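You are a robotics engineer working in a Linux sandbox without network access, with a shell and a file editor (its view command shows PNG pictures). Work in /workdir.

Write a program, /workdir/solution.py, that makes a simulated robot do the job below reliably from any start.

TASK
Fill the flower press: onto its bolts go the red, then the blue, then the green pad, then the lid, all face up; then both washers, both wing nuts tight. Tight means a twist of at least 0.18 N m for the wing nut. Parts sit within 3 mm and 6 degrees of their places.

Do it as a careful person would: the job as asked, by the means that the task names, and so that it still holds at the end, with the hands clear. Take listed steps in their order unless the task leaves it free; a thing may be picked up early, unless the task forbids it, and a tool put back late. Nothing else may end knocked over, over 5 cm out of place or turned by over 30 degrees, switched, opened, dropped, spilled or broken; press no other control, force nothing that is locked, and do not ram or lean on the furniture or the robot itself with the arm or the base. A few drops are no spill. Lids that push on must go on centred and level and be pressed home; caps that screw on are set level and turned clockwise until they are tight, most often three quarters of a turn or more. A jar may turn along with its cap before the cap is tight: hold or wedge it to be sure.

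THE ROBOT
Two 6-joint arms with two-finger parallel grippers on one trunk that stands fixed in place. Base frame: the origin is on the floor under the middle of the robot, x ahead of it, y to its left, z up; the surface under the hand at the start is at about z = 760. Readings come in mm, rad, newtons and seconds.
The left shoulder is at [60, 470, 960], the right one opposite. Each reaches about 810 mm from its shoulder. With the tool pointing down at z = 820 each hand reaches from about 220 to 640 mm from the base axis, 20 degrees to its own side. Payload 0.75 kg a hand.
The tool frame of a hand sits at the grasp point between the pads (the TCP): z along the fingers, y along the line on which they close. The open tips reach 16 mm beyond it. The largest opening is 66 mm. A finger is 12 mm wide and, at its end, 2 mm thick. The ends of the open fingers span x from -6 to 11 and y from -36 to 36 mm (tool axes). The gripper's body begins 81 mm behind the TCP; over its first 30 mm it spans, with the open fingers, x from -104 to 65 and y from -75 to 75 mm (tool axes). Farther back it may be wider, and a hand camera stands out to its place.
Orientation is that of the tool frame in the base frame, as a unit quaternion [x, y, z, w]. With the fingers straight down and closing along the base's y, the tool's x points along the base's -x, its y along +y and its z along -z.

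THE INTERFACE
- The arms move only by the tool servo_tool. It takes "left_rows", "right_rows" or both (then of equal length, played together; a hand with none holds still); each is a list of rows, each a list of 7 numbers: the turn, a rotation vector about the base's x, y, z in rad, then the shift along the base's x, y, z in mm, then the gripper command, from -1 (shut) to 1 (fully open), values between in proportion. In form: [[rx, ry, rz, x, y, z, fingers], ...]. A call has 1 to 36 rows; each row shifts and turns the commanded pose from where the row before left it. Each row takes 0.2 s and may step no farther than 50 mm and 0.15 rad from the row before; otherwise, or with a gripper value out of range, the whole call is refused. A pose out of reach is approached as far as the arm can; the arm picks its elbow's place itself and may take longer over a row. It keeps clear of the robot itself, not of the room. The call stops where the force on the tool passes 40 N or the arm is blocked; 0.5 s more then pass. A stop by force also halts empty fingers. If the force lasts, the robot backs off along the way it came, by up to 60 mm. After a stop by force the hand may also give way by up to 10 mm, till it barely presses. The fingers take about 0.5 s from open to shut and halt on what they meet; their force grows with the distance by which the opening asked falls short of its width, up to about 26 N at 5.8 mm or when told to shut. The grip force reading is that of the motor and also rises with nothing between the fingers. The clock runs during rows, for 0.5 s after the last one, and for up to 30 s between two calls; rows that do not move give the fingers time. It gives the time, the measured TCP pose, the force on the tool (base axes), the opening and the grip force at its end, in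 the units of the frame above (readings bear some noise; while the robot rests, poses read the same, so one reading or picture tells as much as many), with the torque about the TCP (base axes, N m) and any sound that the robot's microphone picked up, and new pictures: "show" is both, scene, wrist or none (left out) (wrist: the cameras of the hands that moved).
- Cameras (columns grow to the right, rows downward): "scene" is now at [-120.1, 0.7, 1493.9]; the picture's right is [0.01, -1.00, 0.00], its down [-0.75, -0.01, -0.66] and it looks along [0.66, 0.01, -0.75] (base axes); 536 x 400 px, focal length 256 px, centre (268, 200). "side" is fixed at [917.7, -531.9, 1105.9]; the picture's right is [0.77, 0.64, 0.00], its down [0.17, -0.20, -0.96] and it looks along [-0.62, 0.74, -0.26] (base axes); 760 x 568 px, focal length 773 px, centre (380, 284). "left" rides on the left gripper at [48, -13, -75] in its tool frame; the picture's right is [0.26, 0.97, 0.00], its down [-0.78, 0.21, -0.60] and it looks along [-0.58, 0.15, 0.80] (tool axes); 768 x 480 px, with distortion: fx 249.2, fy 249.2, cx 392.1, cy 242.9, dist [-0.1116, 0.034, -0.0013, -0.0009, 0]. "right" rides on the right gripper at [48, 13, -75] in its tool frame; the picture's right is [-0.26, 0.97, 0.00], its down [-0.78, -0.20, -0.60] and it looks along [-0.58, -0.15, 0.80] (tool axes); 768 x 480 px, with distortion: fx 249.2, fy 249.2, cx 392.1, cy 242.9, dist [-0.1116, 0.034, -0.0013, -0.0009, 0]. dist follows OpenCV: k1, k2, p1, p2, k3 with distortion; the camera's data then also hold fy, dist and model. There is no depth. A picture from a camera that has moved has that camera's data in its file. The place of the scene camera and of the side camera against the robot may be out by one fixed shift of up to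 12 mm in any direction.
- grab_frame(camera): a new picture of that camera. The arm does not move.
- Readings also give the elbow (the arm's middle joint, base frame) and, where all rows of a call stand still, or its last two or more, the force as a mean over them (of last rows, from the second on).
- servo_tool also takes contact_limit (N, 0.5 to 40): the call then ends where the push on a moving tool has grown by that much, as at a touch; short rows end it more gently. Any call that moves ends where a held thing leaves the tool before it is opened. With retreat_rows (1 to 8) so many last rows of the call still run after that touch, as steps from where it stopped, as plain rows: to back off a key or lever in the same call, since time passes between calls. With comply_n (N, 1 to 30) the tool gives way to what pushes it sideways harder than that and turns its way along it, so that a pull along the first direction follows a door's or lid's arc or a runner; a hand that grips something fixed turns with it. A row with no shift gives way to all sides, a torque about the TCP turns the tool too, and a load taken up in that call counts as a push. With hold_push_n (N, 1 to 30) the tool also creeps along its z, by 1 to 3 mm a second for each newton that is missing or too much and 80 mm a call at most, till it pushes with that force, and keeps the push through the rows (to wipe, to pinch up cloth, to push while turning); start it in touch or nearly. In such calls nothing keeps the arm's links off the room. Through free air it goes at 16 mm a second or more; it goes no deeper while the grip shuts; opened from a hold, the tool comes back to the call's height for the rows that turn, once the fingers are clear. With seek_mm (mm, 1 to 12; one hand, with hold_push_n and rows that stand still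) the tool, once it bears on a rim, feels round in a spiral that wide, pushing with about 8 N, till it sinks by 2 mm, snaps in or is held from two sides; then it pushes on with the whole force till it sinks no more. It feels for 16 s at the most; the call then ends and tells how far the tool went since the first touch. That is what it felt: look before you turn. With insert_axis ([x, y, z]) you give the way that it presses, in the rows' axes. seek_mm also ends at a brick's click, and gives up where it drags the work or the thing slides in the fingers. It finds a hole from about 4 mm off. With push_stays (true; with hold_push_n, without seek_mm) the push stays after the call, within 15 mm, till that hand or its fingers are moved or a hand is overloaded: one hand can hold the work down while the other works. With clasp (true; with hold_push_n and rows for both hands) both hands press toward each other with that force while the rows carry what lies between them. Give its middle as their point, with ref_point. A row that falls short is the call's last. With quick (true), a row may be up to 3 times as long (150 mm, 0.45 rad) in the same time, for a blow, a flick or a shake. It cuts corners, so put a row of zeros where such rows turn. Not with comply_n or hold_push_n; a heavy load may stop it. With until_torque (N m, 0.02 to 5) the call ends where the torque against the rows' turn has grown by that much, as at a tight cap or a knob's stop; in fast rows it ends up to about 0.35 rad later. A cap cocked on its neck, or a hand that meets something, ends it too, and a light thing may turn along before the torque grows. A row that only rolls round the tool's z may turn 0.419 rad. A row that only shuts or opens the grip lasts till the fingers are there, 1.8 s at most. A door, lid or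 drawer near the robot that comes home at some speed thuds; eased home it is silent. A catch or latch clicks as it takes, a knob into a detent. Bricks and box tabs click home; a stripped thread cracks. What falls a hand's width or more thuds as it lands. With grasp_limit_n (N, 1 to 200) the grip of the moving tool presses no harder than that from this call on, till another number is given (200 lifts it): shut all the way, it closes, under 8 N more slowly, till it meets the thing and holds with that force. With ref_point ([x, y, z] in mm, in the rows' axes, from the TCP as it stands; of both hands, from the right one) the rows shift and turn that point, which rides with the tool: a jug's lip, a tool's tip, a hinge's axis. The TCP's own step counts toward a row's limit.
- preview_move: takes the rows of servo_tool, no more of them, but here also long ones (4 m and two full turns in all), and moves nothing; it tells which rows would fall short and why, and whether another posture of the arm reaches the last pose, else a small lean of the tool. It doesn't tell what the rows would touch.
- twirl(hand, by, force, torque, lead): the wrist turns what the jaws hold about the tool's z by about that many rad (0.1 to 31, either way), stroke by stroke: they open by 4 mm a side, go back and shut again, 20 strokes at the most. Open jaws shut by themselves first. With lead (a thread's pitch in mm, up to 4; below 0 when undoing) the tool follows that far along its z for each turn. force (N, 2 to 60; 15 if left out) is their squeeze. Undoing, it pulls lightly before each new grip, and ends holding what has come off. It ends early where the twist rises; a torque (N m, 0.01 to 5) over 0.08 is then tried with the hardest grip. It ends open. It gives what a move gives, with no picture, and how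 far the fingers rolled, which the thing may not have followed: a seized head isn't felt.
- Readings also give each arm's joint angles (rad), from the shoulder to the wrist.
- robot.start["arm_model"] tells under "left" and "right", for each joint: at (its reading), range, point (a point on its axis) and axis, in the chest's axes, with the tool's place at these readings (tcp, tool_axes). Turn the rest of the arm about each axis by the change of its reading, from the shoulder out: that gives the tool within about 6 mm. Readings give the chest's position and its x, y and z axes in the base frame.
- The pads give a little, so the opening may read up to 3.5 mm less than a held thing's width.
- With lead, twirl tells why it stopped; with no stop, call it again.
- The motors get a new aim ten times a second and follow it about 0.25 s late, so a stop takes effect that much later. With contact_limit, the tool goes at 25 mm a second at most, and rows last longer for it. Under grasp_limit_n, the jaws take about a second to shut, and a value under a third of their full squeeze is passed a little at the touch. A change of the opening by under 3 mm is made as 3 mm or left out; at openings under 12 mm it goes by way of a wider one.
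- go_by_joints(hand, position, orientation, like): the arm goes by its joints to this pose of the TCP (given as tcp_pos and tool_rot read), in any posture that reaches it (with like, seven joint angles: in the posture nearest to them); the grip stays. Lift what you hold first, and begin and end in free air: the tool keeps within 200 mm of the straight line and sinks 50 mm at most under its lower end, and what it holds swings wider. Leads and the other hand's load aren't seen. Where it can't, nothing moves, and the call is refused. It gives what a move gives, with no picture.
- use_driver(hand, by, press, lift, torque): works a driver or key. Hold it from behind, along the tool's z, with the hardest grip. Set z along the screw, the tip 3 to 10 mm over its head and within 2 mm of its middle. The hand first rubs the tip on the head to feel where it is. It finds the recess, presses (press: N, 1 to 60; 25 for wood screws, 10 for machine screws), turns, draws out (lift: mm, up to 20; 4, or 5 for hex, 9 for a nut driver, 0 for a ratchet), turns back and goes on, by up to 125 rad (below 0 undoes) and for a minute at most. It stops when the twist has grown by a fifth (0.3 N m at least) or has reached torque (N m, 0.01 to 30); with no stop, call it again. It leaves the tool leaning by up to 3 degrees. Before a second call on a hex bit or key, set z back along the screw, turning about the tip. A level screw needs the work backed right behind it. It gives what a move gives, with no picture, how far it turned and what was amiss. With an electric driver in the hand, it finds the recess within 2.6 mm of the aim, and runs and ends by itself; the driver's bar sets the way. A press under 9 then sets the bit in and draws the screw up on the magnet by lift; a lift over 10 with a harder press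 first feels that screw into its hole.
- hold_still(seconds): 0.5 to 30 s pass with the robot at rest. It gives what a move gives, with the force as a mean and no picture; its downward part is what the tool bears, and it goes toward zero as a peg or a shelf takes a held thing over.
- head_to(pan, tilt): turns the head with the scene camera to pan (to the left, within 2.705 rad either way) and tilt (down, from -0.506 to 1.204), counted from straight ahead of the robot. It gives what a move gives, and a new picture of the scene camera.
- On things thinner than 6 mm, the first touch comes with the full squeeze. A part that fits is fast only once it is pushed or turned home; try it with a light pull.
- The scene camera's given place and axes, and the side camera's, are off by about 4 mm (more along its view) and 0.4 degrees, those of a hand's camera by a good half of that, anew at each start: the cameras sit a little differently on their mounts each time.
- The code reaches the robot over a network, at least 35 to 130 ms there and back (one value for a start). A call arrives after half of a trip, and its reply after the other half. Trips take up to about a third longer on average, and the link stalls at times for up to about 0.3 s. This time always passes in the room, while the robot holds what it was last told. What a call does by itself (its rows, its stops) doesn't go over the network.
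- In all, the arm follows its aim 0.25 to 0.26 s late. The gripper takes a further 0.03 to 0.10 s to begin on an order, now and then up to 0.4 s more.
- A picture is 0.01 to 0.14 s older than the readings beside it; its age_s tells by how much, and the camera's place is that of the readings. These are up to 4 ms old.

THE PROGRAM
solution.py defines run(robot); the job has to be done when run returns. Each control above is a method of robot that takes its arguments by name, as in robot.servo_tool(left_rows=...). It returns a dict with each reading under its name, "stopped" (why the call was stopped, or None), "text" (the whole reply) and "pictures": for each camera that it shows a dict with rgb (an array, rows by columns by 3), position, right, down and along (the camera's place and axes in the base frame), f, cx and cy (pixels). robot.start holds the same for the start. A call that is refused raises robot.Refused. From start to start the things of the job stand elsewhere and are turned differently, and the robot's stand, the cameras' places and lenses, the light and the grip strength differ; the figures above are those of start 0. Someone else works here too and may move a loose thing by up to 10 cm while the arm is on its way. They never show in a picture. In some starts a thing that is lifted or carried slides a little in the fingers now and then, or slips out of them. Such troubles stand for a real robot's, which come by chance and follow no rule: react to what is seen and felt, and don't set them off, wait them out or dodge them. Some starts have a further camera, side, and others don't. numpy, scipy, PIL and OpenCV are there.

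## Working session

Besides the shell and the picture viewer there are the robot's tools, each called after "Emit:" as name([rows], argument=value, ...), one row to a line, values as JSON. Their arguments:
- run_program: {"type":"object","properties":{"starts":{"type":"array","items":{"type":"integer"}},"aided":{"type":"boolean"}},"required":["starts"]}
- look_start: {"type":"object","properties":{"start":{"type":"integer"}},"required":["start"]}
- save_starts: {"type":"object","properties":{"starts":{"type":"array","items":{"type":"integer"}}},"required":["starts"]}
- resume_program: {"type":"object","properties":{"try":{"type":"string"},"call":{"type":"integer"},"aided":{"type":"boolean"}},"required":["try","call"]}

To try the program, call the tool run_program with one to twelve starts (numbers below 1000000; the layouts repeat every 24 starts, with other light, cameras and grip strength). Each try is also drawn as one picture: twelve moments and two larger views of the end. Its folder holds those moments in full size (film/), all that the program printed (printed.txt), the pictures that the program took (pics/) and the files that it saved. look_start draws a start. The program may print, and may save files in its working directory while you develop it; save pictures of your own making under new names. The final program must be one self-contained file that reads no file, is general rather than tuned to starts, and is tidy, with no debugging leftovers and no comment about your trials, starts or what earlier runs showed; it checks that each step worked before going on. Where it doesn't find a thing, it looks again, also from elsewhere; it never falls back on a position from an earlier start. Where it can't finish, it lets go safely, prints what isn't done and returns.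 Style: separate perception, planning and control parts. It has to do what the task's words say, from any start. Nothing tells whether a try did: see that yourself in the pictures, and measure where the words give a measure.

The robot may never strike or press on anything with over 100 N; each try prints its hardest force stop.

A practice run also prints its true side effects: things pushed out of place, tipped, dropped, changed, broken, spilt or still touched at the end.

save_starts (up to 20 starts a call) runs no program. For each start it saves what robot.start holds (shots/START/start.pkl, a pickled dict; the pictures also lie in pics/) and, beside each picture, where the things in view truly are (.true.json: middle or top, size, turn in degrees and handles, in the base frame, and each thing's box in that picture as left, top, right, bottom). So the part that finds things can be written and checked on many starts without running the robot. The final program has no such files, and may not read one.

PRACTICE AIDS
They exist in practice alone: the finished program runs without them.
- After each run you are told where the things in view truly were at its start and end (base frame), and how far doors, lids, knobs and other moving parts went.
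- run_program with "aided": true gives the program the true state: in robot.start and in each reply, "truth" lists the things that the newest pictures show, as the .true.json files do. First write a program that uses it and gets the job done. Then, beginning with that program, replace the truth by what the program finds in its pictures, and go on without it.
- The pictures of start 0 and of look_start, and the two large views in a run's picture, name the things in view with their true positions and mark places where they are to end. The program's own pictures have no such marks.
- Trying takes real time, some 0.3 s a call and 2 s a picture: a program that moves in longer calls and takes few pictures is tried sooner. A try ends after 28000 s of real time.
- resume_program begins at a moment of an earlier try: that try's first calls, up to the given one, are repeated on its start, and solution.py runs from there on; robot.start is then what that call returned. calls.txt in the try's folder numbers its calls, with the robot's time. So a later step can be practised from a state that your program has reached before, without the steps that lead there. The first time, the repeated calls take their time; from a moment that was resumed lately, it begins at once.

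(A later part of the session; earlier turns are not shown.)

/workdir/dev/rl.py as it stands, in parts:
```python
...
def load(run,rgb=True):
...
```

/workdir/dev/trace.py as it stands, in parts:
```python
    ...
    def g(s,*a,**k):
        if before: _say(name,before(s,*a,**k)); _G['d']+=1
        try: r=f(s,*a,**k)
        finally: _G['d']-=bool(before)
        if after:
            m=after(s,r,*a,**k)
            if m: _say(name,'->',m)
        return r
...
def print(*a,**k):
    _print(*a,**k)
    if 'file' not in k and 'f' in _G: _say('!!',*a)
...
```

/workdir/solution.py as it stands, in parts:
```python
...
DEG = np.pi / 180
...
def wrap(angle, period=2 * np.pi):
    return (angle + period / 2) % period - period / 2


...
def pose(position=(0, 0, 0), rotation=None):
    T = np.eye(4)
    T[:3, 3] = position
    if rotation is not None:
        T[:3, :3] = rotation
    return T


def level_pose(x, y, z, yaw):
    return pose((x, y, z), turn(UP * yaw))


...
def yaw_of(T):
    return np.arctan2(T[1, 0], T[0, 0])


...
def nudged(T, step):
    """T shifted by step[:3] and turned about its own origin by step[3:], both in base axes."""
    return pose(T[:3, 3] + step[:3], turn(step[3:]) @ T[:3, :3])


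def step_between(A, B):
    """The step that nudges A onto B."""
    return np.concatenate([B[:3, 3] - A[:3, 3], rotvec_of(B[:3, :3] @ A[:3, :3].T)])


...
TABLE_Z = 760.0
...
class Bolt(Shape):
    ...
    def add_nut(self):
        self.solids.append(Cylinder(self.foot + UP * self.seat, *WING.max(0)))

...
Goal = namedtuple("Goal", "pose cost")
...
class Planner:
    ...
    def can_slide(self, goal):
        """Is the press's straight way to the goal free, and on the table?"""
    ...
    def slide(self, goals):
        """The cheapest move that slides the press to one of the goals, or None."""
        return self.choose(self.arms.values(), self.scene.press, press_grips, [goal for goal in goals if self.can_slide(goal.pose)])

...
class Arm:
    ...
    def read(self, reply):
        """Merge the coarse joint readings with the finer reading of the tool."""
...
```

View /workdir/viz/a.png

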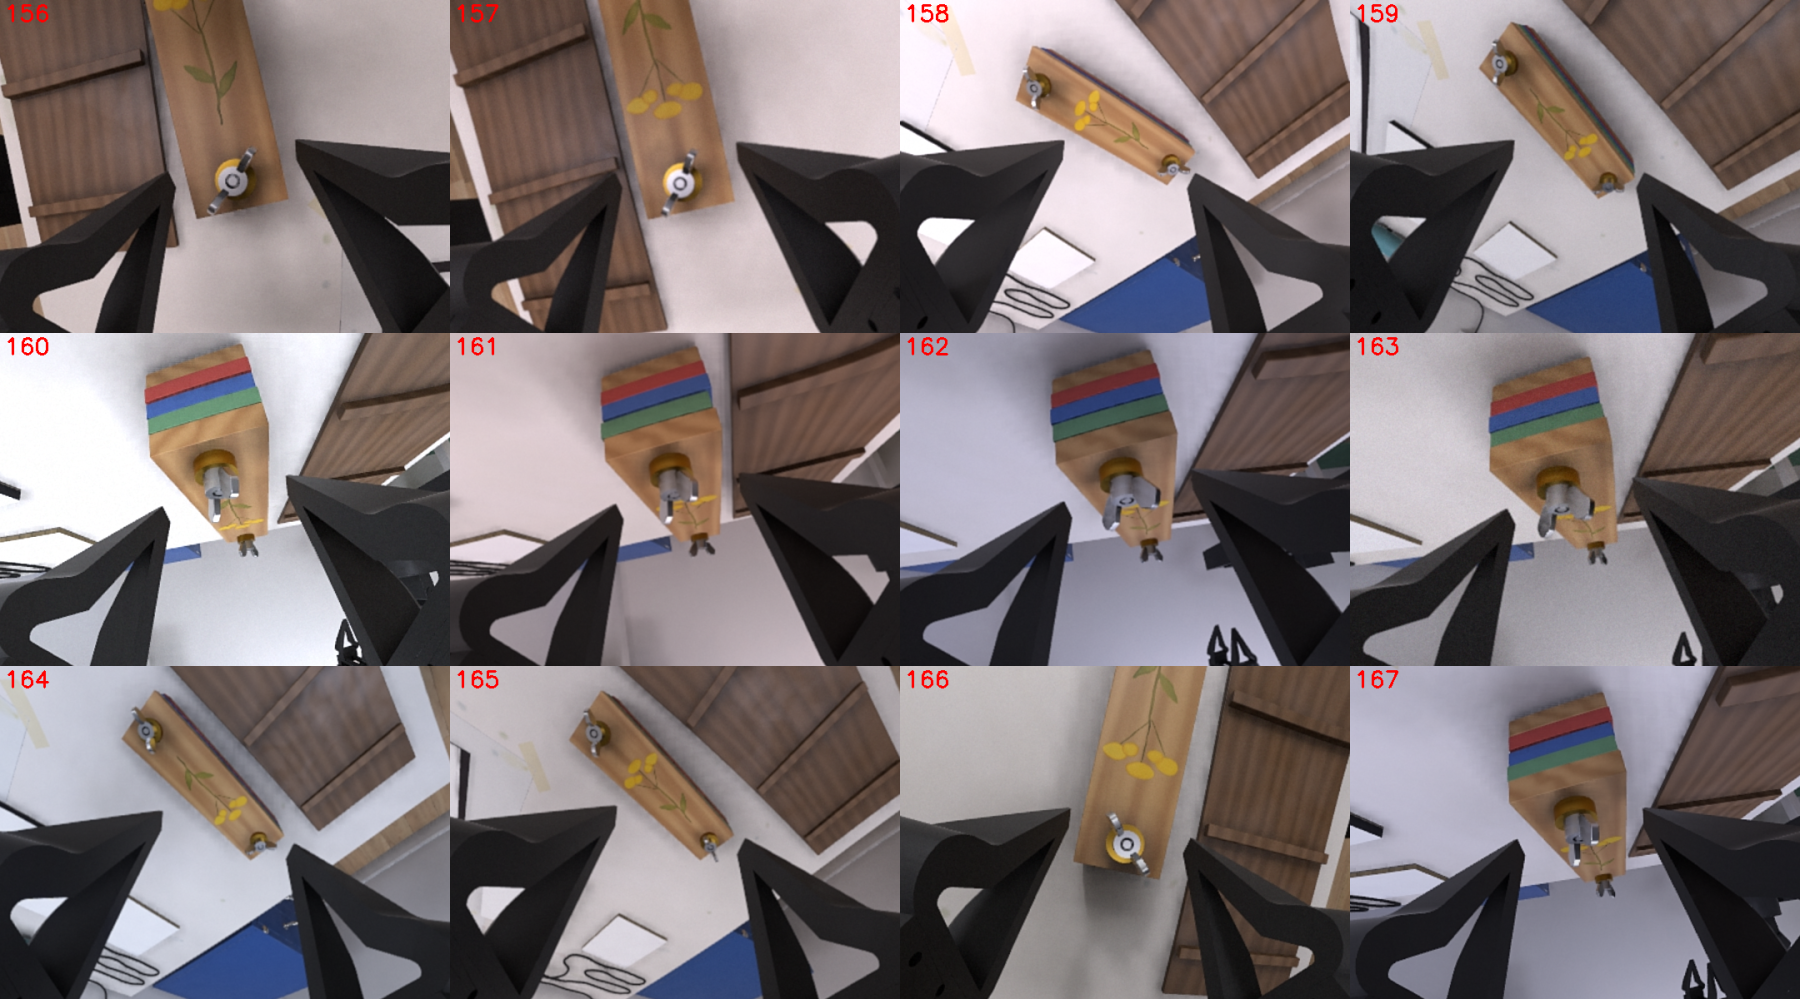

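View /workdir/viz/b.png

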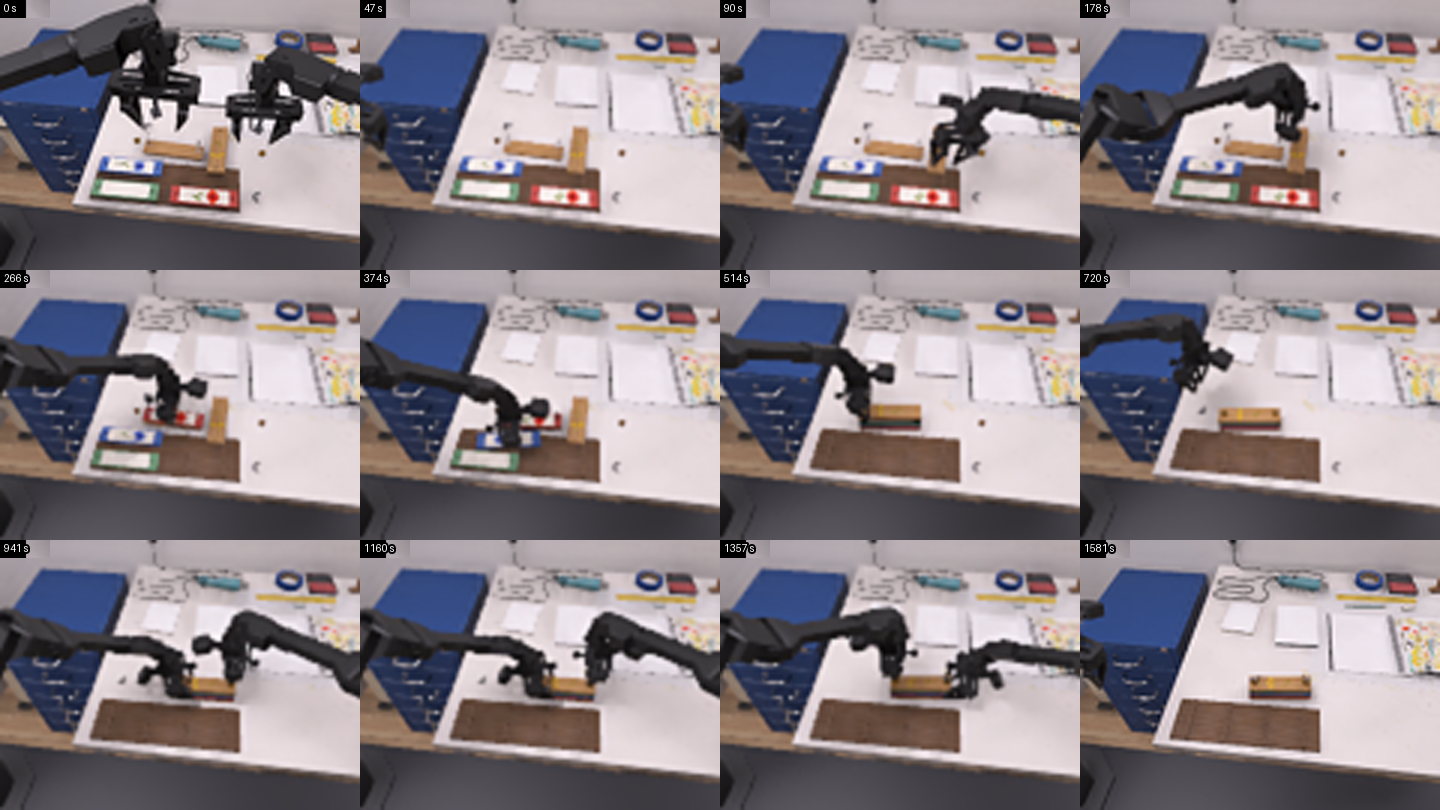

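```bash
cd /workdir; cat src/46_planner.py
```

```text
# ======================================================================================
# Planning 2: which arm, which grip, where to, and by which way
# ======================================================================================

OUTWARD = {"left": 1, "right": -1}
HOPELESS = 25.0                                     # no plan may cost more
OVERHEAD = TABLE_Z + 90                             # above all things of the job
STROKE_END = {"left": -45 * DEG, "right": -135 * DEG}       # of the last joint; keeps the hand's back outward
WRIST_TURN = 160 * DEG
EASY_REACH = 550.0                                  # from the shoulder, for a hand that points straight down


class Move(namedtuple("Move", "arm part grips_for choice goal cost")):
    """An arm is to take a part to the pose `goal`."""

    @property
    def grip(self):
        """The chosen grip, for the part as it is now believed to lie."""
        return self.grips_for(self.part)[self.choice]


# A move as it was tried: which way the fingers pointed, and the point where the part was to go.
Attempt = namedtuple("Attempt", "arm part direction target")


def least_gap(points, obstacles, margin=0.0):
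    return np.min(gaps_to(points, obstacles) - margin)


def turned_goals(T, count, cost=0.0):
    return [Goal(T @ level_pose(0, 0, 0, 2 * np.pi * i / count), cost) for i in range(count)]


class Planner:
    def __init__(self, scene, arms):
        self.scene, self.arms, self.failures = scene, arms, []

    def other(self, arm):
        return next(other for other in self.arms.values() if other is not arm)

    def other_hand(self, arm):
        return gripper(round(self.other(arm).opening)), self.other(arm).tool

    # ---- What a pose costs

    @staticmethod
    def strain(arm, tool):
        """Grows toward the limits of the arm's reach and of its wrist, and as the hand's body nears the table."""
        slack, height = arm.kin.slack(tool), apply(tool, Gripper.BODY_CORNERS)[:, 2].min() - TABLE_Z
        q = arm.kin.solve(tool, 0.13) if slack > 9 and height > 4 else None
        if q is None or arm.kin.solve(shifted(tool, UP * 55)) is None:
            return np.inf
        return (1.5 * ramp(slack, 45, 10) ** 2 + 1.5 * ramp(height, 26, 4) ** 2 + ramp(q[4], 0.75, 0.25)
                + ramp(abs(q[3]), 0.9, 2.0) + 0.5 * ramp(np.abs(arm.kin.limits - q[:, None]).min(), 0.3, 0.0) + 0.05 * abs(q[5]))

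    def crowding(self, arm, tool, opening, but=None):
        """Grows as the hand nears a thing; the fingertips may graze what is right under them."""
        skin = gripper(opening).skin
        points, back = apply(tool, skin), FINGERTIP[2] - skin[:, 2]
        obstacles = self.scene.obstacles(but) + [self.other_hand(arm)] * self.other(arm).holds_press
        gap = least_gap(points + np.outer(back < 60, 4 * UP), obstacles, 0.03 * back)
        return np.inf if gap < 0.5 or points[:, 2].min() < TABLE_Z - 2 else 2.5 * ramp(gap, 5, 0.5) ** 2

    def pinches_more(self, grip, part):
        """Would the closing fingers catch something besides the part?"""
        swept = np.linspace(*(finger_corners(FINGER_CUTS[:1], grip.opening, side) for side in (-1, 1)), 14).reshape(-1, 3)
        return least_gap(apply(grip.tool, swept) + UP * 2, self.scene.obstacles(part)) < 0

    # ---- Choosing a move

    def best_goal(self, arm, part, hold, opening, goals, bound=HOPELESS):
        """The goal that is cheapest for a part held at the pose `hold` in the tool's frame, with its whole cost."""
        best, to_tool = None, invert(hold)
        options = [Goal(goal.pose, goal.cost + self.strain(arm, goal.pose @ to_tool)) for goal in goals if goal.cost < bound]
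        for T, cost in sorted(options, key=lambda goal: goal.cost)[:12]:
            if cost < bound:
                cost += self.crowding(arm, T @ to_tool, opening, part)
            if cost < bound:
                best, bound = Goal(T, cost), cost - 0.03
        return best

    def _distrust(self, arm, part, grip, goals):
        """Grows with each failed attempt of this kind, so that the next one is made another way."""
        return 0.7 * sum(failure.arm is arm and failure.part is part and failure.direction @ grip.tool[:3, 2] > 0.99
                         and any(flat_distance(failure.target, goal.pose[:3, 3]) < 25 for goal in goals)
                         for failure in self.failures) ** 2

    def choose(self, arms, part, grips_for, goals, bound=HOPELESS):
        """The cheapest way for one of the arms to take the part to one of the goals, or None."""
        best, cheapest, grips = None, min((goal.cost for goal in goals), default=HOPELESS), grips_for(part)
        picks = [(grip.cost + self.strain(arm, grip.tool) + self._distrust(arm, part, grip, goals), arm, i)
                 for arm in arms for i, grip in enumerate(grips)]
        for cost, arm, i in sorted(picks, key=lambda pick: pick[0]):
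            if cost + cheapest < bound and not self.pinches_more(grips[i], part):
                tool, opening = grips[i][:2]
                cost += self.crowding(arm, tool, opening, part)
                goal = self.best_goal(arm, part, invert(tool) @ part.pose, opening, goals, bound - cost)
                if goal:
                    best, bound = Move(arm, part, grips_for, i, goal.pose, cost + goal.cost), cost + goal.cost - 0.03
        return best

    # ---- Places to put things

    def _working_y(self, arm):
        """How far toward its own side the arm needs the press in order to turn a nut."""
        shoulder = arm.kin.shoulder
        aside = np.sqrt(max(EASY_REACH ** 2 - (self.scene.press.middle[0] - shoulder[0]) ** 2, 200 ** 2))
        return shoulder[1] - OUTWARD[arm.side] * (aside + BOLT_X)

    def waiting_room(self, points, worker):
        """How far the worker's nut would be, at these points, from where the press slides and the other hand holds it."""
        press, sign = self.scene.press, OUTWARD[worker.side]
        x, y = press.middle[:2]
        ends = {arm.side: OUTWARD[arm.side] * max(OUTWARD[arm.side] * np.array([y, self._working_y(arm)]))
                for arm in self.arms.values()}
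        half_x, half_y = np.abs(press.pose[:2, :2]) @ [SLAB_LENGTH / 2, SLAB_WIDTH / 2]
        from_lane = np.maximum.reduce([np.abs(points[..., 0] - x) - half_x, points[..., 1] - ends["left"] - half_y,
                                       ends["right"] - half_y - points[..., 1]])
        return np.minimum(from_lane, flat_distance(points, (x, self._working_y(worker) - sign * BOLT_X, 0)) - 150)

    def free_spots(self, part, carrier, user):
        """A few roomy points of the table or the rack, each with a cost, where `carrier` can leave a small part for `user`.
        They keep near the rack, because white things farther back look like bare table."""
        scene, inland = self.scene, ndimage.distance_transform_edt(self.scene.table) * AREA_CELL
        safe = (inland > 30) & ((AREA[..., 0] < scene.rack[0, 3] + 205) | (flat_distance(AREA, part.middle) < 15))
        bays = apply(scene.rack, Rack.bays)
        points, inland = np.vstack([AREA[safe], bays]), np.append(inland[safe], np.full(len(bays), 60))
        room = np.append(scene.distance_to_things(part)[safe], gaps_to(bays + UP * 10, scene.things(part)))
        cost = (3 * ramp(room, 55, 25) ** 2 + 3 * ramp(inland, 75, 30) ** 2 + flat_distance(points, part.middle) / 500
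                + np.maximum(flat_distance(points, user.kin.shoulder) - EASY_REACH + 10, 0) / 20
                + (np.maximum(flat_distance(points, carrier.kin.shoulder) - EASY_REACH - 50, 0) / 40) ** 2)
        if part in scene.nuts:
            cost += (8 if carrier is user else 1) * ramp(self.waiting_room(points, user), 52, 32)
        cost[room < 25] = np.inf
        spots = []
        while len(spots) < 5 and cost.min() < HOPELESS:
            spots.append((points[cost.argmin()], cost.min()))
            cost += 6 * ramp(flat_distance(points, spots[-1][0]), 75, 15) ** 2
        return spots

    def _rising_cost(self, arm, part, T):
        """What it will cost to take a part that lies at T with the hand leaning toward its top, so as to stand it up."""
        grips = [grip for grip in span_grips(Part(part.name, part.shape, T)) if grip.tool[:3, 2] @ T[:3, 2] < -0.45]
        costs = [(self.strain(arm, grip.tool), grip) for grip in grips[::2]]
        return min([6] + [cost + self.crowding(arm, grip.tool, grip.opening, part) for cost, grip in costs if cost < 6])

    def table_goals(self, part, carrier, user, attitudes):
        """The attitudes, which are goals about the origin, turned every way on free spots."""
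        goals = [Goal(level_pose(*point, yaw * DEG) @ T, cost + extra + 3 * (carrier is not user))
                 for point, cost in self.free_spots(part, carrier, user) for T, extra in attitudes for yaw in range(0, 360, 30)]
        return [Goal(T, cost + (T[2, 2] < 0.5 and self._rising_cost(user, part, T))) for T, cost in goals]

    def relay(self, part, user):
        """The cheapest move that gets a small part upright or at least nearer to `user`, or None."""
        shape = part.shape
        if tilt_of(part.pose) < 35 * DEG:
            ways = [(grips_for, [Goal(np.eye(4), 0)]) for grips_for in (upright_grips, askew_grips)[:1 + isinstance(shape, Nut)]]
        else:
            as_it_lies = Goal(shifted(part.pose, -np.append(part.middle[:2], apply(part.pose, shape.hull)[:, 2].min())), 7)
            sense = np.sign(part.pose[2, 1])
            tipped = [Goal(shape.resting(0, sense * tip * DEG), cost) for tip, cost in ((0, 0), (10, 0.2), (19, 0.9), (27, 2.5))]
            if tilt_of(part.pose) > 105 * DEG:
                tipped.append(Goal(shape.resting(0, sense * np.pi / 2), 4))
            ways = [(span_grips, tipped + [as_it_lies]), (axis_grips, [as_it_lies])]
        best = None
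        for (grips_for, attitudes), arm in itertools.product(ways, (user, self.other(user))):
            goals = self.table_goals(part, arm, user, attitudes)
            best = self.choose([arm], part, grips_for, goals, best.cost if best else HOPELESS) or best
        return best

    def _slab_places(self, slab):
        """Goals for a slab to lie face up on the rack."""
        places = [self.scene.rack @ pose(place) for place in Rack.places]
        return [goal for T in places if least_gap(apply(T, slab.shape.skin), self.scene.things(slab)) > 3
                for goal in turned_goals(T, 2, flat_distance(T[:3, 3], self.scene.press.middle) / 300)]

    def relay_slab(self, slab):
        """The cheapest move to the rack that leaves a slab face up or, failing that, better placed; or None."""
        places, tilt = self._slab_places(slab), tilt_of(slab.pose)
        elsewhere = [Goal(T, cost) if tilt < np.pi / 2 else Goal(slab.shape.turned_over(T), cost + 12)
                     for T, cost in places if flat_distance(T[:3, 3], slab.middle) > 30 or np.sin(tilt) > 0.2]
        ways = [(slab_grips, elsewhere)]
        if abs(slab.pose[2, 1]) > 0.45:
            ways.append((edge_grips, [Goal(hinged(T, Y_AXIS * side * SLAB_WIDTH / 2, -X_AXIS * side * roll * DEG), cost + (roll - 40) / 20)
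                                      for T, cost in places for side in (-1, 1) for roll in (40, 50, 60, 68)]))
        if tilt > 130 * DEG:
            ways.append((end_grips, [Goal(hinged(T, X_AXIS * end * SLAB_LENGTH / 2, Y_AXIS * end * pitch * DEG), cost + (pitch - 60) / 8)
                                     for T, cost in places for end in (-1, 1) for pitch in (60, 70, 80)]))
        moves = (self.choose(self.arms.values(), slab, *way) for way in ways)
        return min(filter(None, moves), key=lambda move: move.cost, default=None)

    def can_slide(self, goal):
        """Is the press's straight way to the goal free, and on the table?"""
        press = self.scene.press
        step, obstacles = step_between(press.pose, goal), self.scene.obstacles(press)
        edge = shell(Prism.board(SLAB_LENGTH, SLAB_WIDTH, 3, 7))
        enough = min(12.0, least_gap(apply(press.pose, edge), obstacles) - 3)
        swept = np.vstack([apply(nudged(press.pose, step * share), edge) for share in (0.2, 0.5, 1.0)])
        return least_gap(swept, obstacles) > enough and self.scene.on_table(swept).mean() > 0.98

    def slide(self, goals):
        """The cheapest move that slides the press to one of the goals, or None."""
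        return self.choose(self.arms.values(), self.scene.press, press_grips, [goal for goal in goals if self.can_slide(goal.pose)])

    def make_room(self, plan):
        """The shortest slide of the press after which `plan` finds a move, or None."""
        press, now = self.scene.press, self.scene.press.pose
        for x, y in sorted(itertools.product((0, -12, -25, 15, 40), range(-200, 201, 40)), key=np.linalg.norm)[1:]:
            move = self.slide([Goal(shifted(now, (x, y, 0)), 0)])
            if move:
                press.pose = shifted(now, 0.85 * np.array([x, y, 0]))
                helps, press.pose = plan(), now
                if helps:
                    return move
        return None

    def press_goals(self, worker, bolt, home):
        """Poses of the press, near its home, in which `worker` can turn a nut on the bolt."""
        now, goals = self.scene.press.pose, []
        askew = wrap(yaw_of(self.scene.rack) - yaw_of(home), np.pi)
        for x, y, share in itertools.product(range(-48, 13, 12), range(-220, 221, 10), (0, 0.5, 1)):
            T = nudged(home, np.array([x, y, 0, 0, 0, share * askew]))
            tool = self.stroke_start(worker, apply(T, bolt.tip))
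            cost = (flat_distance(T[:3, 3], now[:3, 3]) + flat_distance(T[:3, 3], home[:3, 3])) / 200 + abs(share * askew)
            if worker.kin.slack(tool) > 22:
                goals.append(Goal(T, cost + 2 * self.strain(worker, tool)))
        free = (goal for goal in sorted(goals, key=lambda goal: goal.cost) if goal.cost < HOPELESS and self.can_slide(goal.pose))
        return list(itertools.islice(free, 60))

    # ---- Strokes that turn a nut

    @staticmethod
    def azimuth_at(arm, point, wrist):
        """Which way a hand faces that points straight down at a point with its last joint at `wrist`."""
        return azimuth_of(point - arm.kin.shoulder - arm.kin.stand) + wrist + arm.kin.sense * arm.kin.offsets[5]

    def stroke_start(self, arm, hub):
        return hub_tool(hub, self.azimuth_at(arm, hub, STROKE_END[arm.side] + np.pi))

    def stroke(self, arm, tool, hub, angle):
        """The joint path that turns a pose by the angle about the upright through `hub`."""
        turns = np.linspace(0, angle, int(abs(angle) / 0.14) + 2)[1:]
        return [self.joints(arm, pose(hub, turn(UP * part)) @ shifted(tool, -hub), [0]) for part in turns]

    # ---- Paths

    @staticmethod
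    def joints(arm, tool, leeway=(0, 2, 5, 10, 20, 35, -10, -30)):
        """Joint angles for the pose or, if it is out of reach, for one that is nearer by some of the leeway."""
        inward = unit((arm.kin.shoulder - tool[:3, 3]) * [1, 1, 0])
        for distance in leeway:
            q = arm.kin.solve(shifted(tool, inward * distance), 0.03)
            if q is not None:
                return q
        raise Setback("a pose is out of the %s arm's reach" % arm.side)

    def line(self, arm, start, end):
        step = step_between(start, end)
        count = int(max(np.linalg.norm(step[:3]) / 8, np.linalg.norm(step[3:]) / 0.05)) + 1
        return [self.joints(arm, nudged(start, step * (i + 1) / count)) for i in range(count)]

    def route(self, arm, tool, floor=0.0):
        """Joint paths up, across and down to a pose, as low as the things on the way allow but not under `floor`."""
        skin = gripper(round(max(arm.opening, arm.fingers))).skin[::3]
        if arm.load:
            skin = np.vstack([skin, apply(arm.load.hold, arm.load.part.shape.skin)])
        obstacles = self.scene.obstacles() + [self.other_hand(arm)]

        def raised(T, height):
            return shifted(T, UP * max(0.0, height - apply(T, skin)[:, 2].min()))

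        best, widest = None, -np.inf
        for height in np.unique(np.maximum(TABLE_Z + np.array([35, 60, 84, 104, 135, 190]), floor)):
            start, end = raised(arm.tool, height), raised(tool, height)
            try:
                first, last = self.joints(arm, start), self.joints(arm, end)
                count = int(np.abs((last - first) * [600, 500, 400, 220, 220, 130]).max() / 18) + 2
                across = [self.joints(arm, raised(arm.kin.tool(q), height)) for q in np.linspace(first, last, count)]
                legs = self.line(arm, arm.tool, start), across, self.line(arm, end, tool)
            except Setback:
                continue
            gap = least_gap(np.vstack([apply(arm.kin.tool(q), skin) for q in across]), obstacles)
            if gap > widest + 1:
                best, widest = legs, gap
            if gap > 12:
                break
        if widest < 2:
            raise Setback("the %s hand has no free way" % arm.side)
        return best

    # ---- Where to look from

    @staticmethod
    def viewpoint(arm, camera, point, distance, axes, slant=0.14, floor=OVERHEAD):
        """A pose with about these axes that shows the point from a distance; it leans as far as reach demands."""
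        outward, skin = unit((point - arm.kin.shoulder) * [1, 1, 0]), gripper(FULL_OPENING).skin
        for lean in np.arange(0, 61, 3) * DEG:
            R = turn(np.cross(outward, UP) * lean) @ axes
            T = pose(point - R @ (camera.mount[:3, 3] + unit([-slant, 0, 1]) * distance), R)
            T = shifted(T, UP * max(0.0, floor + 8 - apply(T, skin)[:, 2].min()))
            if arm.kin.solve(T, 0.12) is not None and arm.kin.slack(T) > 22:
                return T
        return None

    def close_viewpoints(self, arm, camera, part, point, low):
        """Poses all around that show the place from overhead or from low down, the clearest first."""
        points, clear = point + circle(10) * min(0.5 * part.shape.size, 70), camera.clear_pixels(FULL_OPENING)
        blockers, options = self.scene.things(part) + [self.other_hand(arm)], []
        distance, floor = (135, point[2] + 22) if low else (185 if part.shape.small else 215, OVERHEAD)
        for wrist in np.array([-35, 35, 100, -100, 0] if low else [0, 70, -70, 135, -135]) * DEG:
            T = self.viewpoint(arm, camera, point, distance, hand_axes(self.azimuth_at(arm, point, wrist)), 0.3, floor)
            if T is not None and self.crowding(arm, T, FULL_OPENING) < 0.1:
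                options.append((round(camera.sees(T @ camera.mount, points, clear, blockers).mean() * 3), T))
        return [T for _, T in sorted(options, key=lambda option: -option[0])]

    def peeks(self, arm, camera, tool, points):
        """Two poses beside this one from which the camera sees the points past the load, from different sides."""
        clear, shape, options = camera.clear_pixels(arm.opening), arm.load.part.shape, []
        for radius, direction in itertools.product((20, 35, 50) if shape.small else (20, 35, 50, 70, 95, 120), circle(16)):
            T = shifted(tool, radius * direction)
            if arm.kin.solve(T) is not None and least_gap(apply(T, gripper(FULL_OPENING).skin), [self.other_hand(arm)]) > 8:
                place = T @ camera.mount
                shown = camera.sees(place, points, clear, [(shape, T @ arm.load.hold)]).mean()
                options.append((4 * shown - radius / 150, (place[:3, 3] - points.mean(0))[:2], T))
        if not options:
            raise Setback("there is no room to look at the bolts")
        _, sight, first = max(options, key=lambda option: option[0])
        sideways = unit(sight)[::-1] * [1, -1]
        return [max(options, key=lambda option: option[0] + min(abs(option[1] @ sideways) / 60, 1))[2], first]
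```

```bash
cd /workdir; grep -n "def press_grips" -A26 src/45_planning.py; cat dev/build.sh; sed -n 1,60p dev/play.py
```

```text
114:def press_grips(part, bolt=None):
115-    """By the sides of the base, clear of the bolts and of a hand that works on the given one."""
116-    grips, skin = [], gripper(FULL_OPENING).skin
117-    for along, azimuth, lean in itertools.product(range(-70, 71, 10), (0, np.pi), (-36, -30, -20, 20, 30, 38, 45)):
118-        tool = pinch(np.array([along, 0, 8.0]), hand_axes(azimuth, lean * DEG), 2.5)
119-        points = apply(tool, skin)
120-        body = points[skin[:, 2] < -60]
121-        gap = min(part.shape.gap(body).min(), Sweep().gap(points - bolt.foot).min() if bolt else np.inf)
122-        if gap > 5:
123-            grips.append(Grip(part.pose @ tool, SLAB_OPENING, (SLAB_WIDTH - 4, SLAB_WIDTH + 3),
124-                              ramp(gap, 15, 5) + (along / 120) ** 2))
125-    return grips
126-
127-
128-def hub_tool(hub, azimuth):
129-    """The pose of a hand that is to turn a nut whose underside is at the point `hub`."""
130-    return pinch(hub + UP * 5, hand_axes(azimuth), hub[2] + 2.5)
#!/bin/bash
cd /workdir; cat src/*.py > solution.py
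if [ "$1" != clean ]; then cat dev/logwrap.py dev/trace.py $1 >> solution.py; fi
python3 -m pyflakes solution.py 2>/dev/null; python3 -c "import solution" && wc solution.py; rm -rf __pycache__
"exec this with RUN set: loads the run's own solution; play(upto) replays it"
import sys,time; sys.path.insert(0,'/workdir/dev')
from rl import *
import os; os.chdir('/tmp')
exec(compile(open(f'/workdir/runs/{RUN}/solution.py').read(),f'/workdir/runs/{RUN}/solution.py','exec'))
_s=open('/workdir/dev/core.py').read(); exec(_s[_s.index('def draw'):_s.index('def calibrated')]); exec(_s[_s.index('TN='):_s.index('def toest')])
class Stop(BaseException): pass
class Playback:
    class Refused(Exception): pass
    def __init__(s,upto):
        s.L=load(RUN+'/',False); s.start=s.L[0][2]; s.n=1; s.upto=upto; s.truth=None
        for p in s.start['pictures'].values(): dec(p)
    def __getattr__(s,name):
        def g(**kw):
            if s.n>min(s.upto,len(s.L)-1): raise Stop
            n,k,d=s.L[s.n]; assert n==name,(s.n,n,name); s.n+=1
            if 'refused' in d: raise s.Refused(d['refused'])
            if d.get('truth'): s.truth=d['truth']
            return {**d,'pictures':{c:dec(dict(p)) for c,p in d['pictures'].items()}}
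        return g
_ji=Job.__init__
def _j(s,r):
    global job; job=s; _ji(s,r)
Job.__init__=_j
def play(upto=1e9,quiet=True):
    global PB,_say
    if quiet: _say=lambda *a:None
    PB=Playback(upto)
    try: run(PB)
    except Stop: pass
```

```bash
cd /workdir; ls -la runs/040_start132 | head; cat dev/rl.py | head -30; grep -n "class Rack" -A22 src/20_shapes.py; grep -n "def obstacles" -B12 -A8 src/40_scene.py; grep -n "def on_table" -A8 src/40_scene.py; grep -n "^def step_between" -A6 src/10_geometry.py;  grep -n "^def nudged" -A6 src/10_geometry.py
```

```text
total 31892
drwxr-xr-x   2 agent agent    4096 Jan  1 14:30 .
drwxr-xr-x 153 agent agent    4096 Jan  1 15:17 ..
-rw-r--r--   1 agent agent   18783 Jan  1  1970 calls.txt
-rw-r--r--   1 agent agent 5193918 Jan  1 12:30 case_158_red.pkl
-rw-r--r--   1 agent agent 5193918 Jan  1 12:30 case_167_pre.pkl
-rw-r--r--   1 agent agent 5224128 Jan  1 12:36 case_393_win.pkl
-rw-r--r--   1 agent agent 5225663 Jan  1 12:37 case_424_win.pkl
-rw-r--r--   1 agent agent 5148015 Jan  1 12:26 case_80_lid.pkl
-rw-r--r--   1 agent agent 5176427 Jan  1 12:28 case_90_win.pkl
import pickle,cv2,numpy as np,glob
def load(run,rgb=True):
    p=glob.glob(f'/workdir/runs/{run}{"" if run.endswith("/") else "*/"}log.pkl')[0]
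    out=[]
    with open(p,'rb') as f:
        while True:
            try: out.append(pickle.load(f))
            except Exception: break
    if rgb:
        for n,kw,d in out:
            for p in d['pictures'].values(): dec(p)
    return out
def dec(p):
    if 'rgb' not in p: p['rgb']=cv2.imdecode(p['png'],1)
    return p
def save(name,rgb): cv2.imwrite('/workdir/viz/'+name,np.ascontiguousarray(rgb[...,::-1]))
def tile(ims,n):
    h=max(i.shape[0] for i in ims);w=max(i.shape[1] for i in ims)
    o=np.zeros((h*((len(ims)+n-1)//n),w*n,3),np.uint8)
    for k,i in enumerate(ims): o[k//n*h:k//n*h+i.shape[0],k%n*w:k%n*w+i.shape[1]]=i
    return o
331:class Rack(Shape):
332-    """The drying board. Slabs lie on its battens at the `places`; the `bays` between them have room for small parts."""
333-
334-    size = 410.0
335-    solids = [Prism.board(size, 136, 0, BOARD_Z - TABLE_Z)] + [
336-        Prism.board(8, 136, 0, RACK_Z - TABLE_Z, x) for x in (-159, -55, 55, 159)]
337-    places = np.array([(x, y, RACK_Z - TABLE_Z) for x in (-107, 107) for y in (-39, 39)])
338-    bays = np.array([(x, y, BOARD_Z - TABLE_Z) for x in (-107, 0, 107) for y in (-28, 0, 28)])
339-
340-    def outline(self, eye):
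341-        out = Outline()
342-        out.prism(eye, self.solids[0], 6.0, 1.0, "side")
343-        return out.done()
344-
345-
346-class Stand(Shape):
347-    """The plate that carries the robot's arms, in the base frame."""
348-
349-    solids = [Prism.board(370, 1300, 0, 840)]
350-
351-
352-FULL_OPENING = 66.0
353-FINGERTIP = np.array([3.0, 0.0, 15.8])      # between the tips, in the tool's frame
45-        for part in self.known():
46-            part.lose(None)
47-        self.rack, self.bare_votes[:], self.table[:] = None, 0, True
48-        self.estimator.forget_arms()
49-
50-    def known(self, but=None):
51-        parts = self.press, self.lid, *self.pads, *self.washers, *self.nuts
52-        return [part for part in parts if part.pose is not None and part is not but]
53-
54-    def things(self, but=None):
55-        return [(part.shape, part.pose) for part in self.known(but)]
56-
57:    def obstacles(self, but=None):
58-        return self.things(but) + [(Stand(), np.eye(4))] + [(Rack(), self.rack)] * (self.rack is not None)
59-
60-    def blockers(self, view, but=None):
61-        return self.things(but) + view.in_the_way
62-
63-    # ---- The table
64-
65-    def _area_plan(self, view, z, but=None):
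97:    def on_table(self, points):
98-        return self.table[area_cells(points)]
99-
100-    def surface_under(self, point):
101-        """Height of the surface at a point, and whether a small part there might lean on something."""
102-        column = np.append(point[:2], 0) + np.outer(np.arange(TABLE_Z + 0.5, TABLE_Z + BOLT_TOP), UP)
103-        gaps = gaps_to(column, [(shape, T) for shape, T in self.obstacles() if not shape.small])
104-        z = np.max(column[gaps < 0, 2] + 0.5, initial=TABLE_Z)
105-        return z, bool((gaps[column[:, 2] > z + 3] < np.minimum(column[column[:, 2] > z + 3, 2] - z - 1, 12)).any())
82:def step_between(A, B):
83-    """The step that nudges A onto B."""
84-    return np.concatenate([B[:3, 3] - A[:3, 3], rotvec_of(B[:3, :3] @ A[:3, :3].T)])
85-
86-
87-def carried_step(lever):
88-    """Matrix that maps a body's step at one point to its step at a point `lever` away."""
77:def nudged(T, step):
78-    """T shifted by step[:3] and turned about its own origin by step[3:], both in base axes."""
79-    return pose(T[:3, 3] + step[:3], turn(step[3:]) @ T[:3, :3])
80-
81-
82-def step_between(A, B):
83-    """The step that nudges A onto B."""
```

```bash
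cd /workdir; ls runs/040_start132; grep -n "def _area_plan" -A34 src/40_scene.py; grep -n "def locate" -A40 src/60_looking.py
```

```text
calls.txt
case_158_red.pkl
case_167_pre.pkl
case_393_win.pkl
case_424_win.pkl
case_80_lid.pkl
case_90_win.pkl
film.png
printed.txt
solution.py
trace.txt
65:    def _area_plan(self, view, z, but=None):
66-        """Colours of the work area at the heights z, and which cells the view shows well and clear of known parts."""
67-        rgb, shown = view.plan(AREA_LOW, AREA_CELLS, AREA_CELL, z)
68-        shown &= flat_distance(AREA, view.eye) < 1.3 * (view.eye[2] - z)
69-        rays = (AREA + np.multiply.outer(z - TABLE_Z, UP))[shown] - view.eye
70-        shown[shown] = view.sees(view.eye + rays * (1 - 6 / rays[:, 2:]), self.blockers(view, but))
71-        return rgb / view.white, shown
72-
73-    def note_table(self, view):
74-        rgb, shown = self._area_plan(view, TABLE_Z)
75-        bare = (rgb.min(2) > 0.55) & (rgb.min(2) > 0.8 * rgb.max(2))
76-        self.bare_votes += shown * np.where(bare, 1.0, -1.5)
77-
78-    def distance_to_things(self, but=None):
79-        return gaps_to(AREA.reshape(-1, 3) + UP * 5, self.obstacles(but)).reshape(AREA_CELLS)
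80-
81-    def _floor_heights(self):
82-        """For each cell of the area: the height of the table, or of the press or the rack on it."""
83-        heights, points = np.full(AREA_CELLS, TABLE_Z), AREA.reshape(-1, 3) + UP * 3
84-        for solid, T in ((Rack.solids[0], self.rack), (self.press.shape.stack, self.press.pose)):
85-            if T is not None:
86-                heights[gaps_to(points, [(solid, T)]).reshape(AREA_CELLS) < 0] = TABLE_Z + solid.depth[2]
87-        return heights
88-
89-    def map_table(self, views):
90-        """Find the part of the table top that holds nothing but the things of the job."""
91-        for view in views:
92-            self.note_table(view)
93-        plain = ndimage.binary_opening((self.bare_votes > 0) | (self.distance_to_things() < 16), iterations=2)
94-        regions, _ = ndimage.label(plain)
95-        self.table = regions == regions[area_cells(self.press.middle[None])]
96-
97-    def on_table(self, points):
98-        return self.table[area_cells(points)]
99-
131:    def locate(self, part):
132-        """Make sure of the part's place: where it was, then near there, then all over the table."""
133-        if part.sure:
134-            return
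135-        point = part.trail if part.pose is None else part.middle
136-        if point is not None:
137-            views = self.inspect(part, point)
138-            if part.sure or self._examine_spots(views, part, 1):
139-                return
140-        for variant in (1, 2):
141-            views = [view for arm in self.arms.values() if not arm.holds_press for view in self.sweep(arm, variant)]
142-            if self._examine_spots(views, part, 3):
143-                return
144-        raise Setback("the %s is not in sight" % part.name)
```

```bash
cd /workdir; grep -n "case_" -B8 -A6 dev/trace.py | head -60; tail -12 runs/040_start132/trace.txt | cut -c1-220; ls runs/*/log.pkl 2>/dev/null | wc -l; ls cases | head -3
```

```text
55-        return 'x' if type(o).__name__ in('_Log','Playback','method','count') else None
56-_ji0=Job.__init__
57-def _ji1(s,r): _G['job']=s; _G['cases']=0; _ji0(s,r)
58-Job.__init__=_ji1
59-_id0=Scene.identify
60-def _id1(s,views,part,point):
61-    if 'f' in _G and _G['cases']<22 and _G['log'].n>75:
62-        _G['cases']+=1
63:        try: _P(open('case_%d_%s.pkl'%(_G['log'].n-1,part.name[:3]),'wb')).dump((_G['job'],views,part,point,None))
64-        except Exception as e: _say('pickle',repr(e))
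65-    return _id0(s,views,part,point)
66-Scene.identify=_id1
 764  1505 shut_on -> True 12.0
 772  1514 _turn -> False wrist -44 tq 0.05 twist 0.02 open 12.0 z 820.2 hub 820.3
 777  1523 _follow -> wing nut Nut 0.66 n66 d[-0.11  0.31  0.2   0.29 -0.28  6.45]
 779  1528 shut_on -> True 12.0
 787  1537 _turn -> False wrist -43 tq 0.38 twist 0.19 open 12.0 z 819.7 hub 820.1
 792  1546 _follow -> wing nut Nut 0.47 n66 d[ 0.08 -0.53  0.06  0.12 -0.59  9.86]
 796  1555 shut_on -> True 11.3
 799  1558 _turn -> True wrist 77 tq 0.59 twist 0.41 open 12.2 z 819.7 hub 820.0
 808  1572 _follow -> press Press 0.89 n74 d[ 3.2   0.18  0.08 -0.05  0.08 -1.55]
 808  1572 == slide the press back to its place cpu 168
 810  1582 !! The press is filled and both wing nuts are tight.
 810  1582 end cpu 169
42
034_74_168_gre.pkl
034_74_223_lid.pkl
034_74_253_lid.pkl
```

```bash
cd /workdir; export OMP_NUM_THREADS=1 OPENBLAS_NUM_THREADS=1; sed -n 50,56p dev/trace.py; cat > /tmp/t1.py <<'E'
import pickle,sys
exec(compile(open('/workdir/solution.py').read(),'solution.py','exec'))
class U(pickle.Unpickler):
    def persistent_load(s,x): return None
    def find_class(s,m,n):
        return globals()[n] if n in globals() and not m.startswith(('numpy','scipy')) else super().find_class(m,n)
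job,*_=U(open('/workdir/runs/040_start132/case_424_win.pkl','rb')).load()
sc,pl,press=job.scene,job.planner,job.press
print('rack',sc.rack[:3,3],yaw_of(sc.rack)/DEG,'press',press.pose[:3,3],yaw_of(press.pose)/DEG, job.home)
for p in sc.nuts: p.pose=None
for b in job.bolts.values(): b.add_nut()
base=yaw_of(press.pose)
def P(x,y,a): return level_pose(x,y,TABLE_Z,base+wrap(a*DEG-base,np.pi))
press.pose=P(440,21,-84)
for h in [(439,100,-92),(435,105,-92),(430,105,-90),(445,110,-85),(425,105,-84),(439,110,-84),(432,110,-80)]:
    home=P(*h); step=step_between(press.pose,home)
    goals=[Goal(nudged(press.pose,step*s),15*(1-s)) for s in (1,.9,.75,.5)]
    m=pl.slide(goals)
    print(h,[bool(pl.can_slide(g.pose)) for g in goals], m and (m.arm.side,m.goal[:2,3].round(),round(m.cost,2)))
E
python3 /tmp/t1.py
```

```text
    _run(_G['log']); _say('end cpu %.0f'%_time.process_time())
import pickle as _pickle
class _P(_pickle.Pickler):
    def persistent_id(s,o):
        if isinstance(o,type) and o.__module__==Job.__module__ and globals().get(o.__name__) is o: return o.__name__
        return 'x' if type(o).__name__ in('_Log','Playback','method','count') else None
_ji0=Job.__init__Traceback (most recent call last):
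  File "/tmp/t1.py", line 7, in <module>
    job,*_=U(open('/workdir/runs/040_start132/case_424_win.pkl','rb')).load()
           ~~~~~~~~~~~~~~~~~~~~~~~~~~~~~~~~~~~~~~~~~~~~~~~~~~~~~~~~~~~~~~~~^^
_pickle.UnpicklingError: NEWOBJ class argument must be a type, not NoneType
```

```bash
cd /workdir; ls runs/047_start156/pics | grep png | tr '\n' ' ' | cut -c1-2400; cat dev/pp.py
```

```text
000_left.png 000_right.png 000_scene.png 000_side.png 008_left.png 011_left.png 015_left.png 019_left.png 022_left.png 026_left.png 032_right.png 035_right.png 039_right.png 043_right.png 046_right.png 050_right.png 054_right.png 058_right.png 062_right.png 066_right.png 070_right.png 076_left.png 080_left.png 083_left.png 087_left.png 090_left.png 094_left.png 097_left.png 101_left.png 107_left.png 110_left.png 124_left.png 127_left.png 135_left.png 142_left.png 147_left.png 150_left.png 159_left.png 162_left.png 171_left.png 174_left.png 178_left.png 181_left.png 184_left.png 188_left.png 193_left.png 196_left.png 205_left.png 208_left.png 216_left.png 223_left.png 228_left.png 231_left.png 240_left.png 243_left.png 250_left.png 257_left.png 261_left.png 264_left.png 273_left.png 276_left.png 284_left.png 289_left.png 293_left.png 296_left.png 299_left.png 303_left.png 306_left.png 309_left.png 314_left.png 317_left.png 327_left.png 330_left.png 337_left.png 343_left.png 349_right.png 352_right.png 362_right.png 365_right.png 374_right.png 379_right.png 386_left.png 389_left.png 404_left.png 407_left.png 410_left.png 416_right.png 419_right.png 439_right.png 442_right.png 445_right.png 451_left.png 454_left.png 469_right.png 472_right.png 482_right.png 485_right.png 500_right.png 510_right.png 522_right.png 535_right.png 549_right.png 558_right.png 567_right.png 577_right.png 585_right.png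 594_right.png 611_right.png 627_right.png 643_right.png 661_left.png 666_right.png 669_right.png 682_left.png 685_left.png 698_left.png 701_left.png 710_left.png 720_left.png 732_left.png 741_left.png 751_left.png 763_left.png 771_left.png 785_left.png 793_left.png 801_left.png 810_left.png 825_left.png 841_left.png 858_right.png 
import sys,glob,cv2,numpy as np,re,json
ims=[]
for n in sys.argv[2:]:
    f=glob.glob('runs/%s/pics/%03d_*.png'%(sys.argv[1],int(n)))[0]; j=json.load(open(f[:-3]+'json'))
    im=cv2.resize(cv2.imread(f)[110:330,270:510],(300,275),interpolation=cv2.INTER_CUBIC); cv2.putText(im,n+' %.0f %.0f %.0f'%tuple(j['position']),(5,18),0,.55,(0,0,255),1); ims.append(im)
while len(ims)%6: ims.append(ims[0]*0)
cv2.imwrite('viz/a.png',np.vstack([np.hstack(ims[i:i+6]) for i in range(0,len(ims),6)]))
```

```bash
cd /workdir; export OMP_NUM_THREADS=1 OPENBLAS_NUM_THREADS=1; sed -i 's/def persistent_load(s,x): return None/def persistent_load(s,x): return globals().get(x)/' /tmp/t1.py; python3 /tmp/t1.py
python3 - <<'E'
import cv2,numpy as np
ims=[cv2.resize(cv2.imread('runs/047_start156/pics/%s.png'%n),(576,360),interpolation=cv2.INTER_AREA) for n in ('174_left','178_left','184_left','451_left','454_left','661_left')]
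cv2.imwrite('viz/a.png',np.vstack([np.hstack(ims[:3]),np.hstack(ims[3:])]))
E
```

```text
rack [326.60806455 105.27968049 760.        ] 91.3595459986017 press [444.22924696 103.08154587 759.55778863] 89.43458850080977 None
(439, 100, -92) [True, True, True, True] ('right', array([439., 100.]), np.float64(0.85))
(435, 105, -92) [True, True, True, True] ('left', array([435., 105.]), np.float64(1.27))
(430, 105, -90) [True, True, True, True] ('left', array([430., 105.]), np.float64(1.65))
(445, 110, -85) [True, True, True, True] ('right', array([445., 110.]), np.float64(0.75))
(425, 105, -84) [False, False, False, False] None
(439, 110, -84) [True, True, True, True] ('right', array([439., 110.]), np.float64(0.74))
(432, 110, -80) [False, False, False, False] None
```

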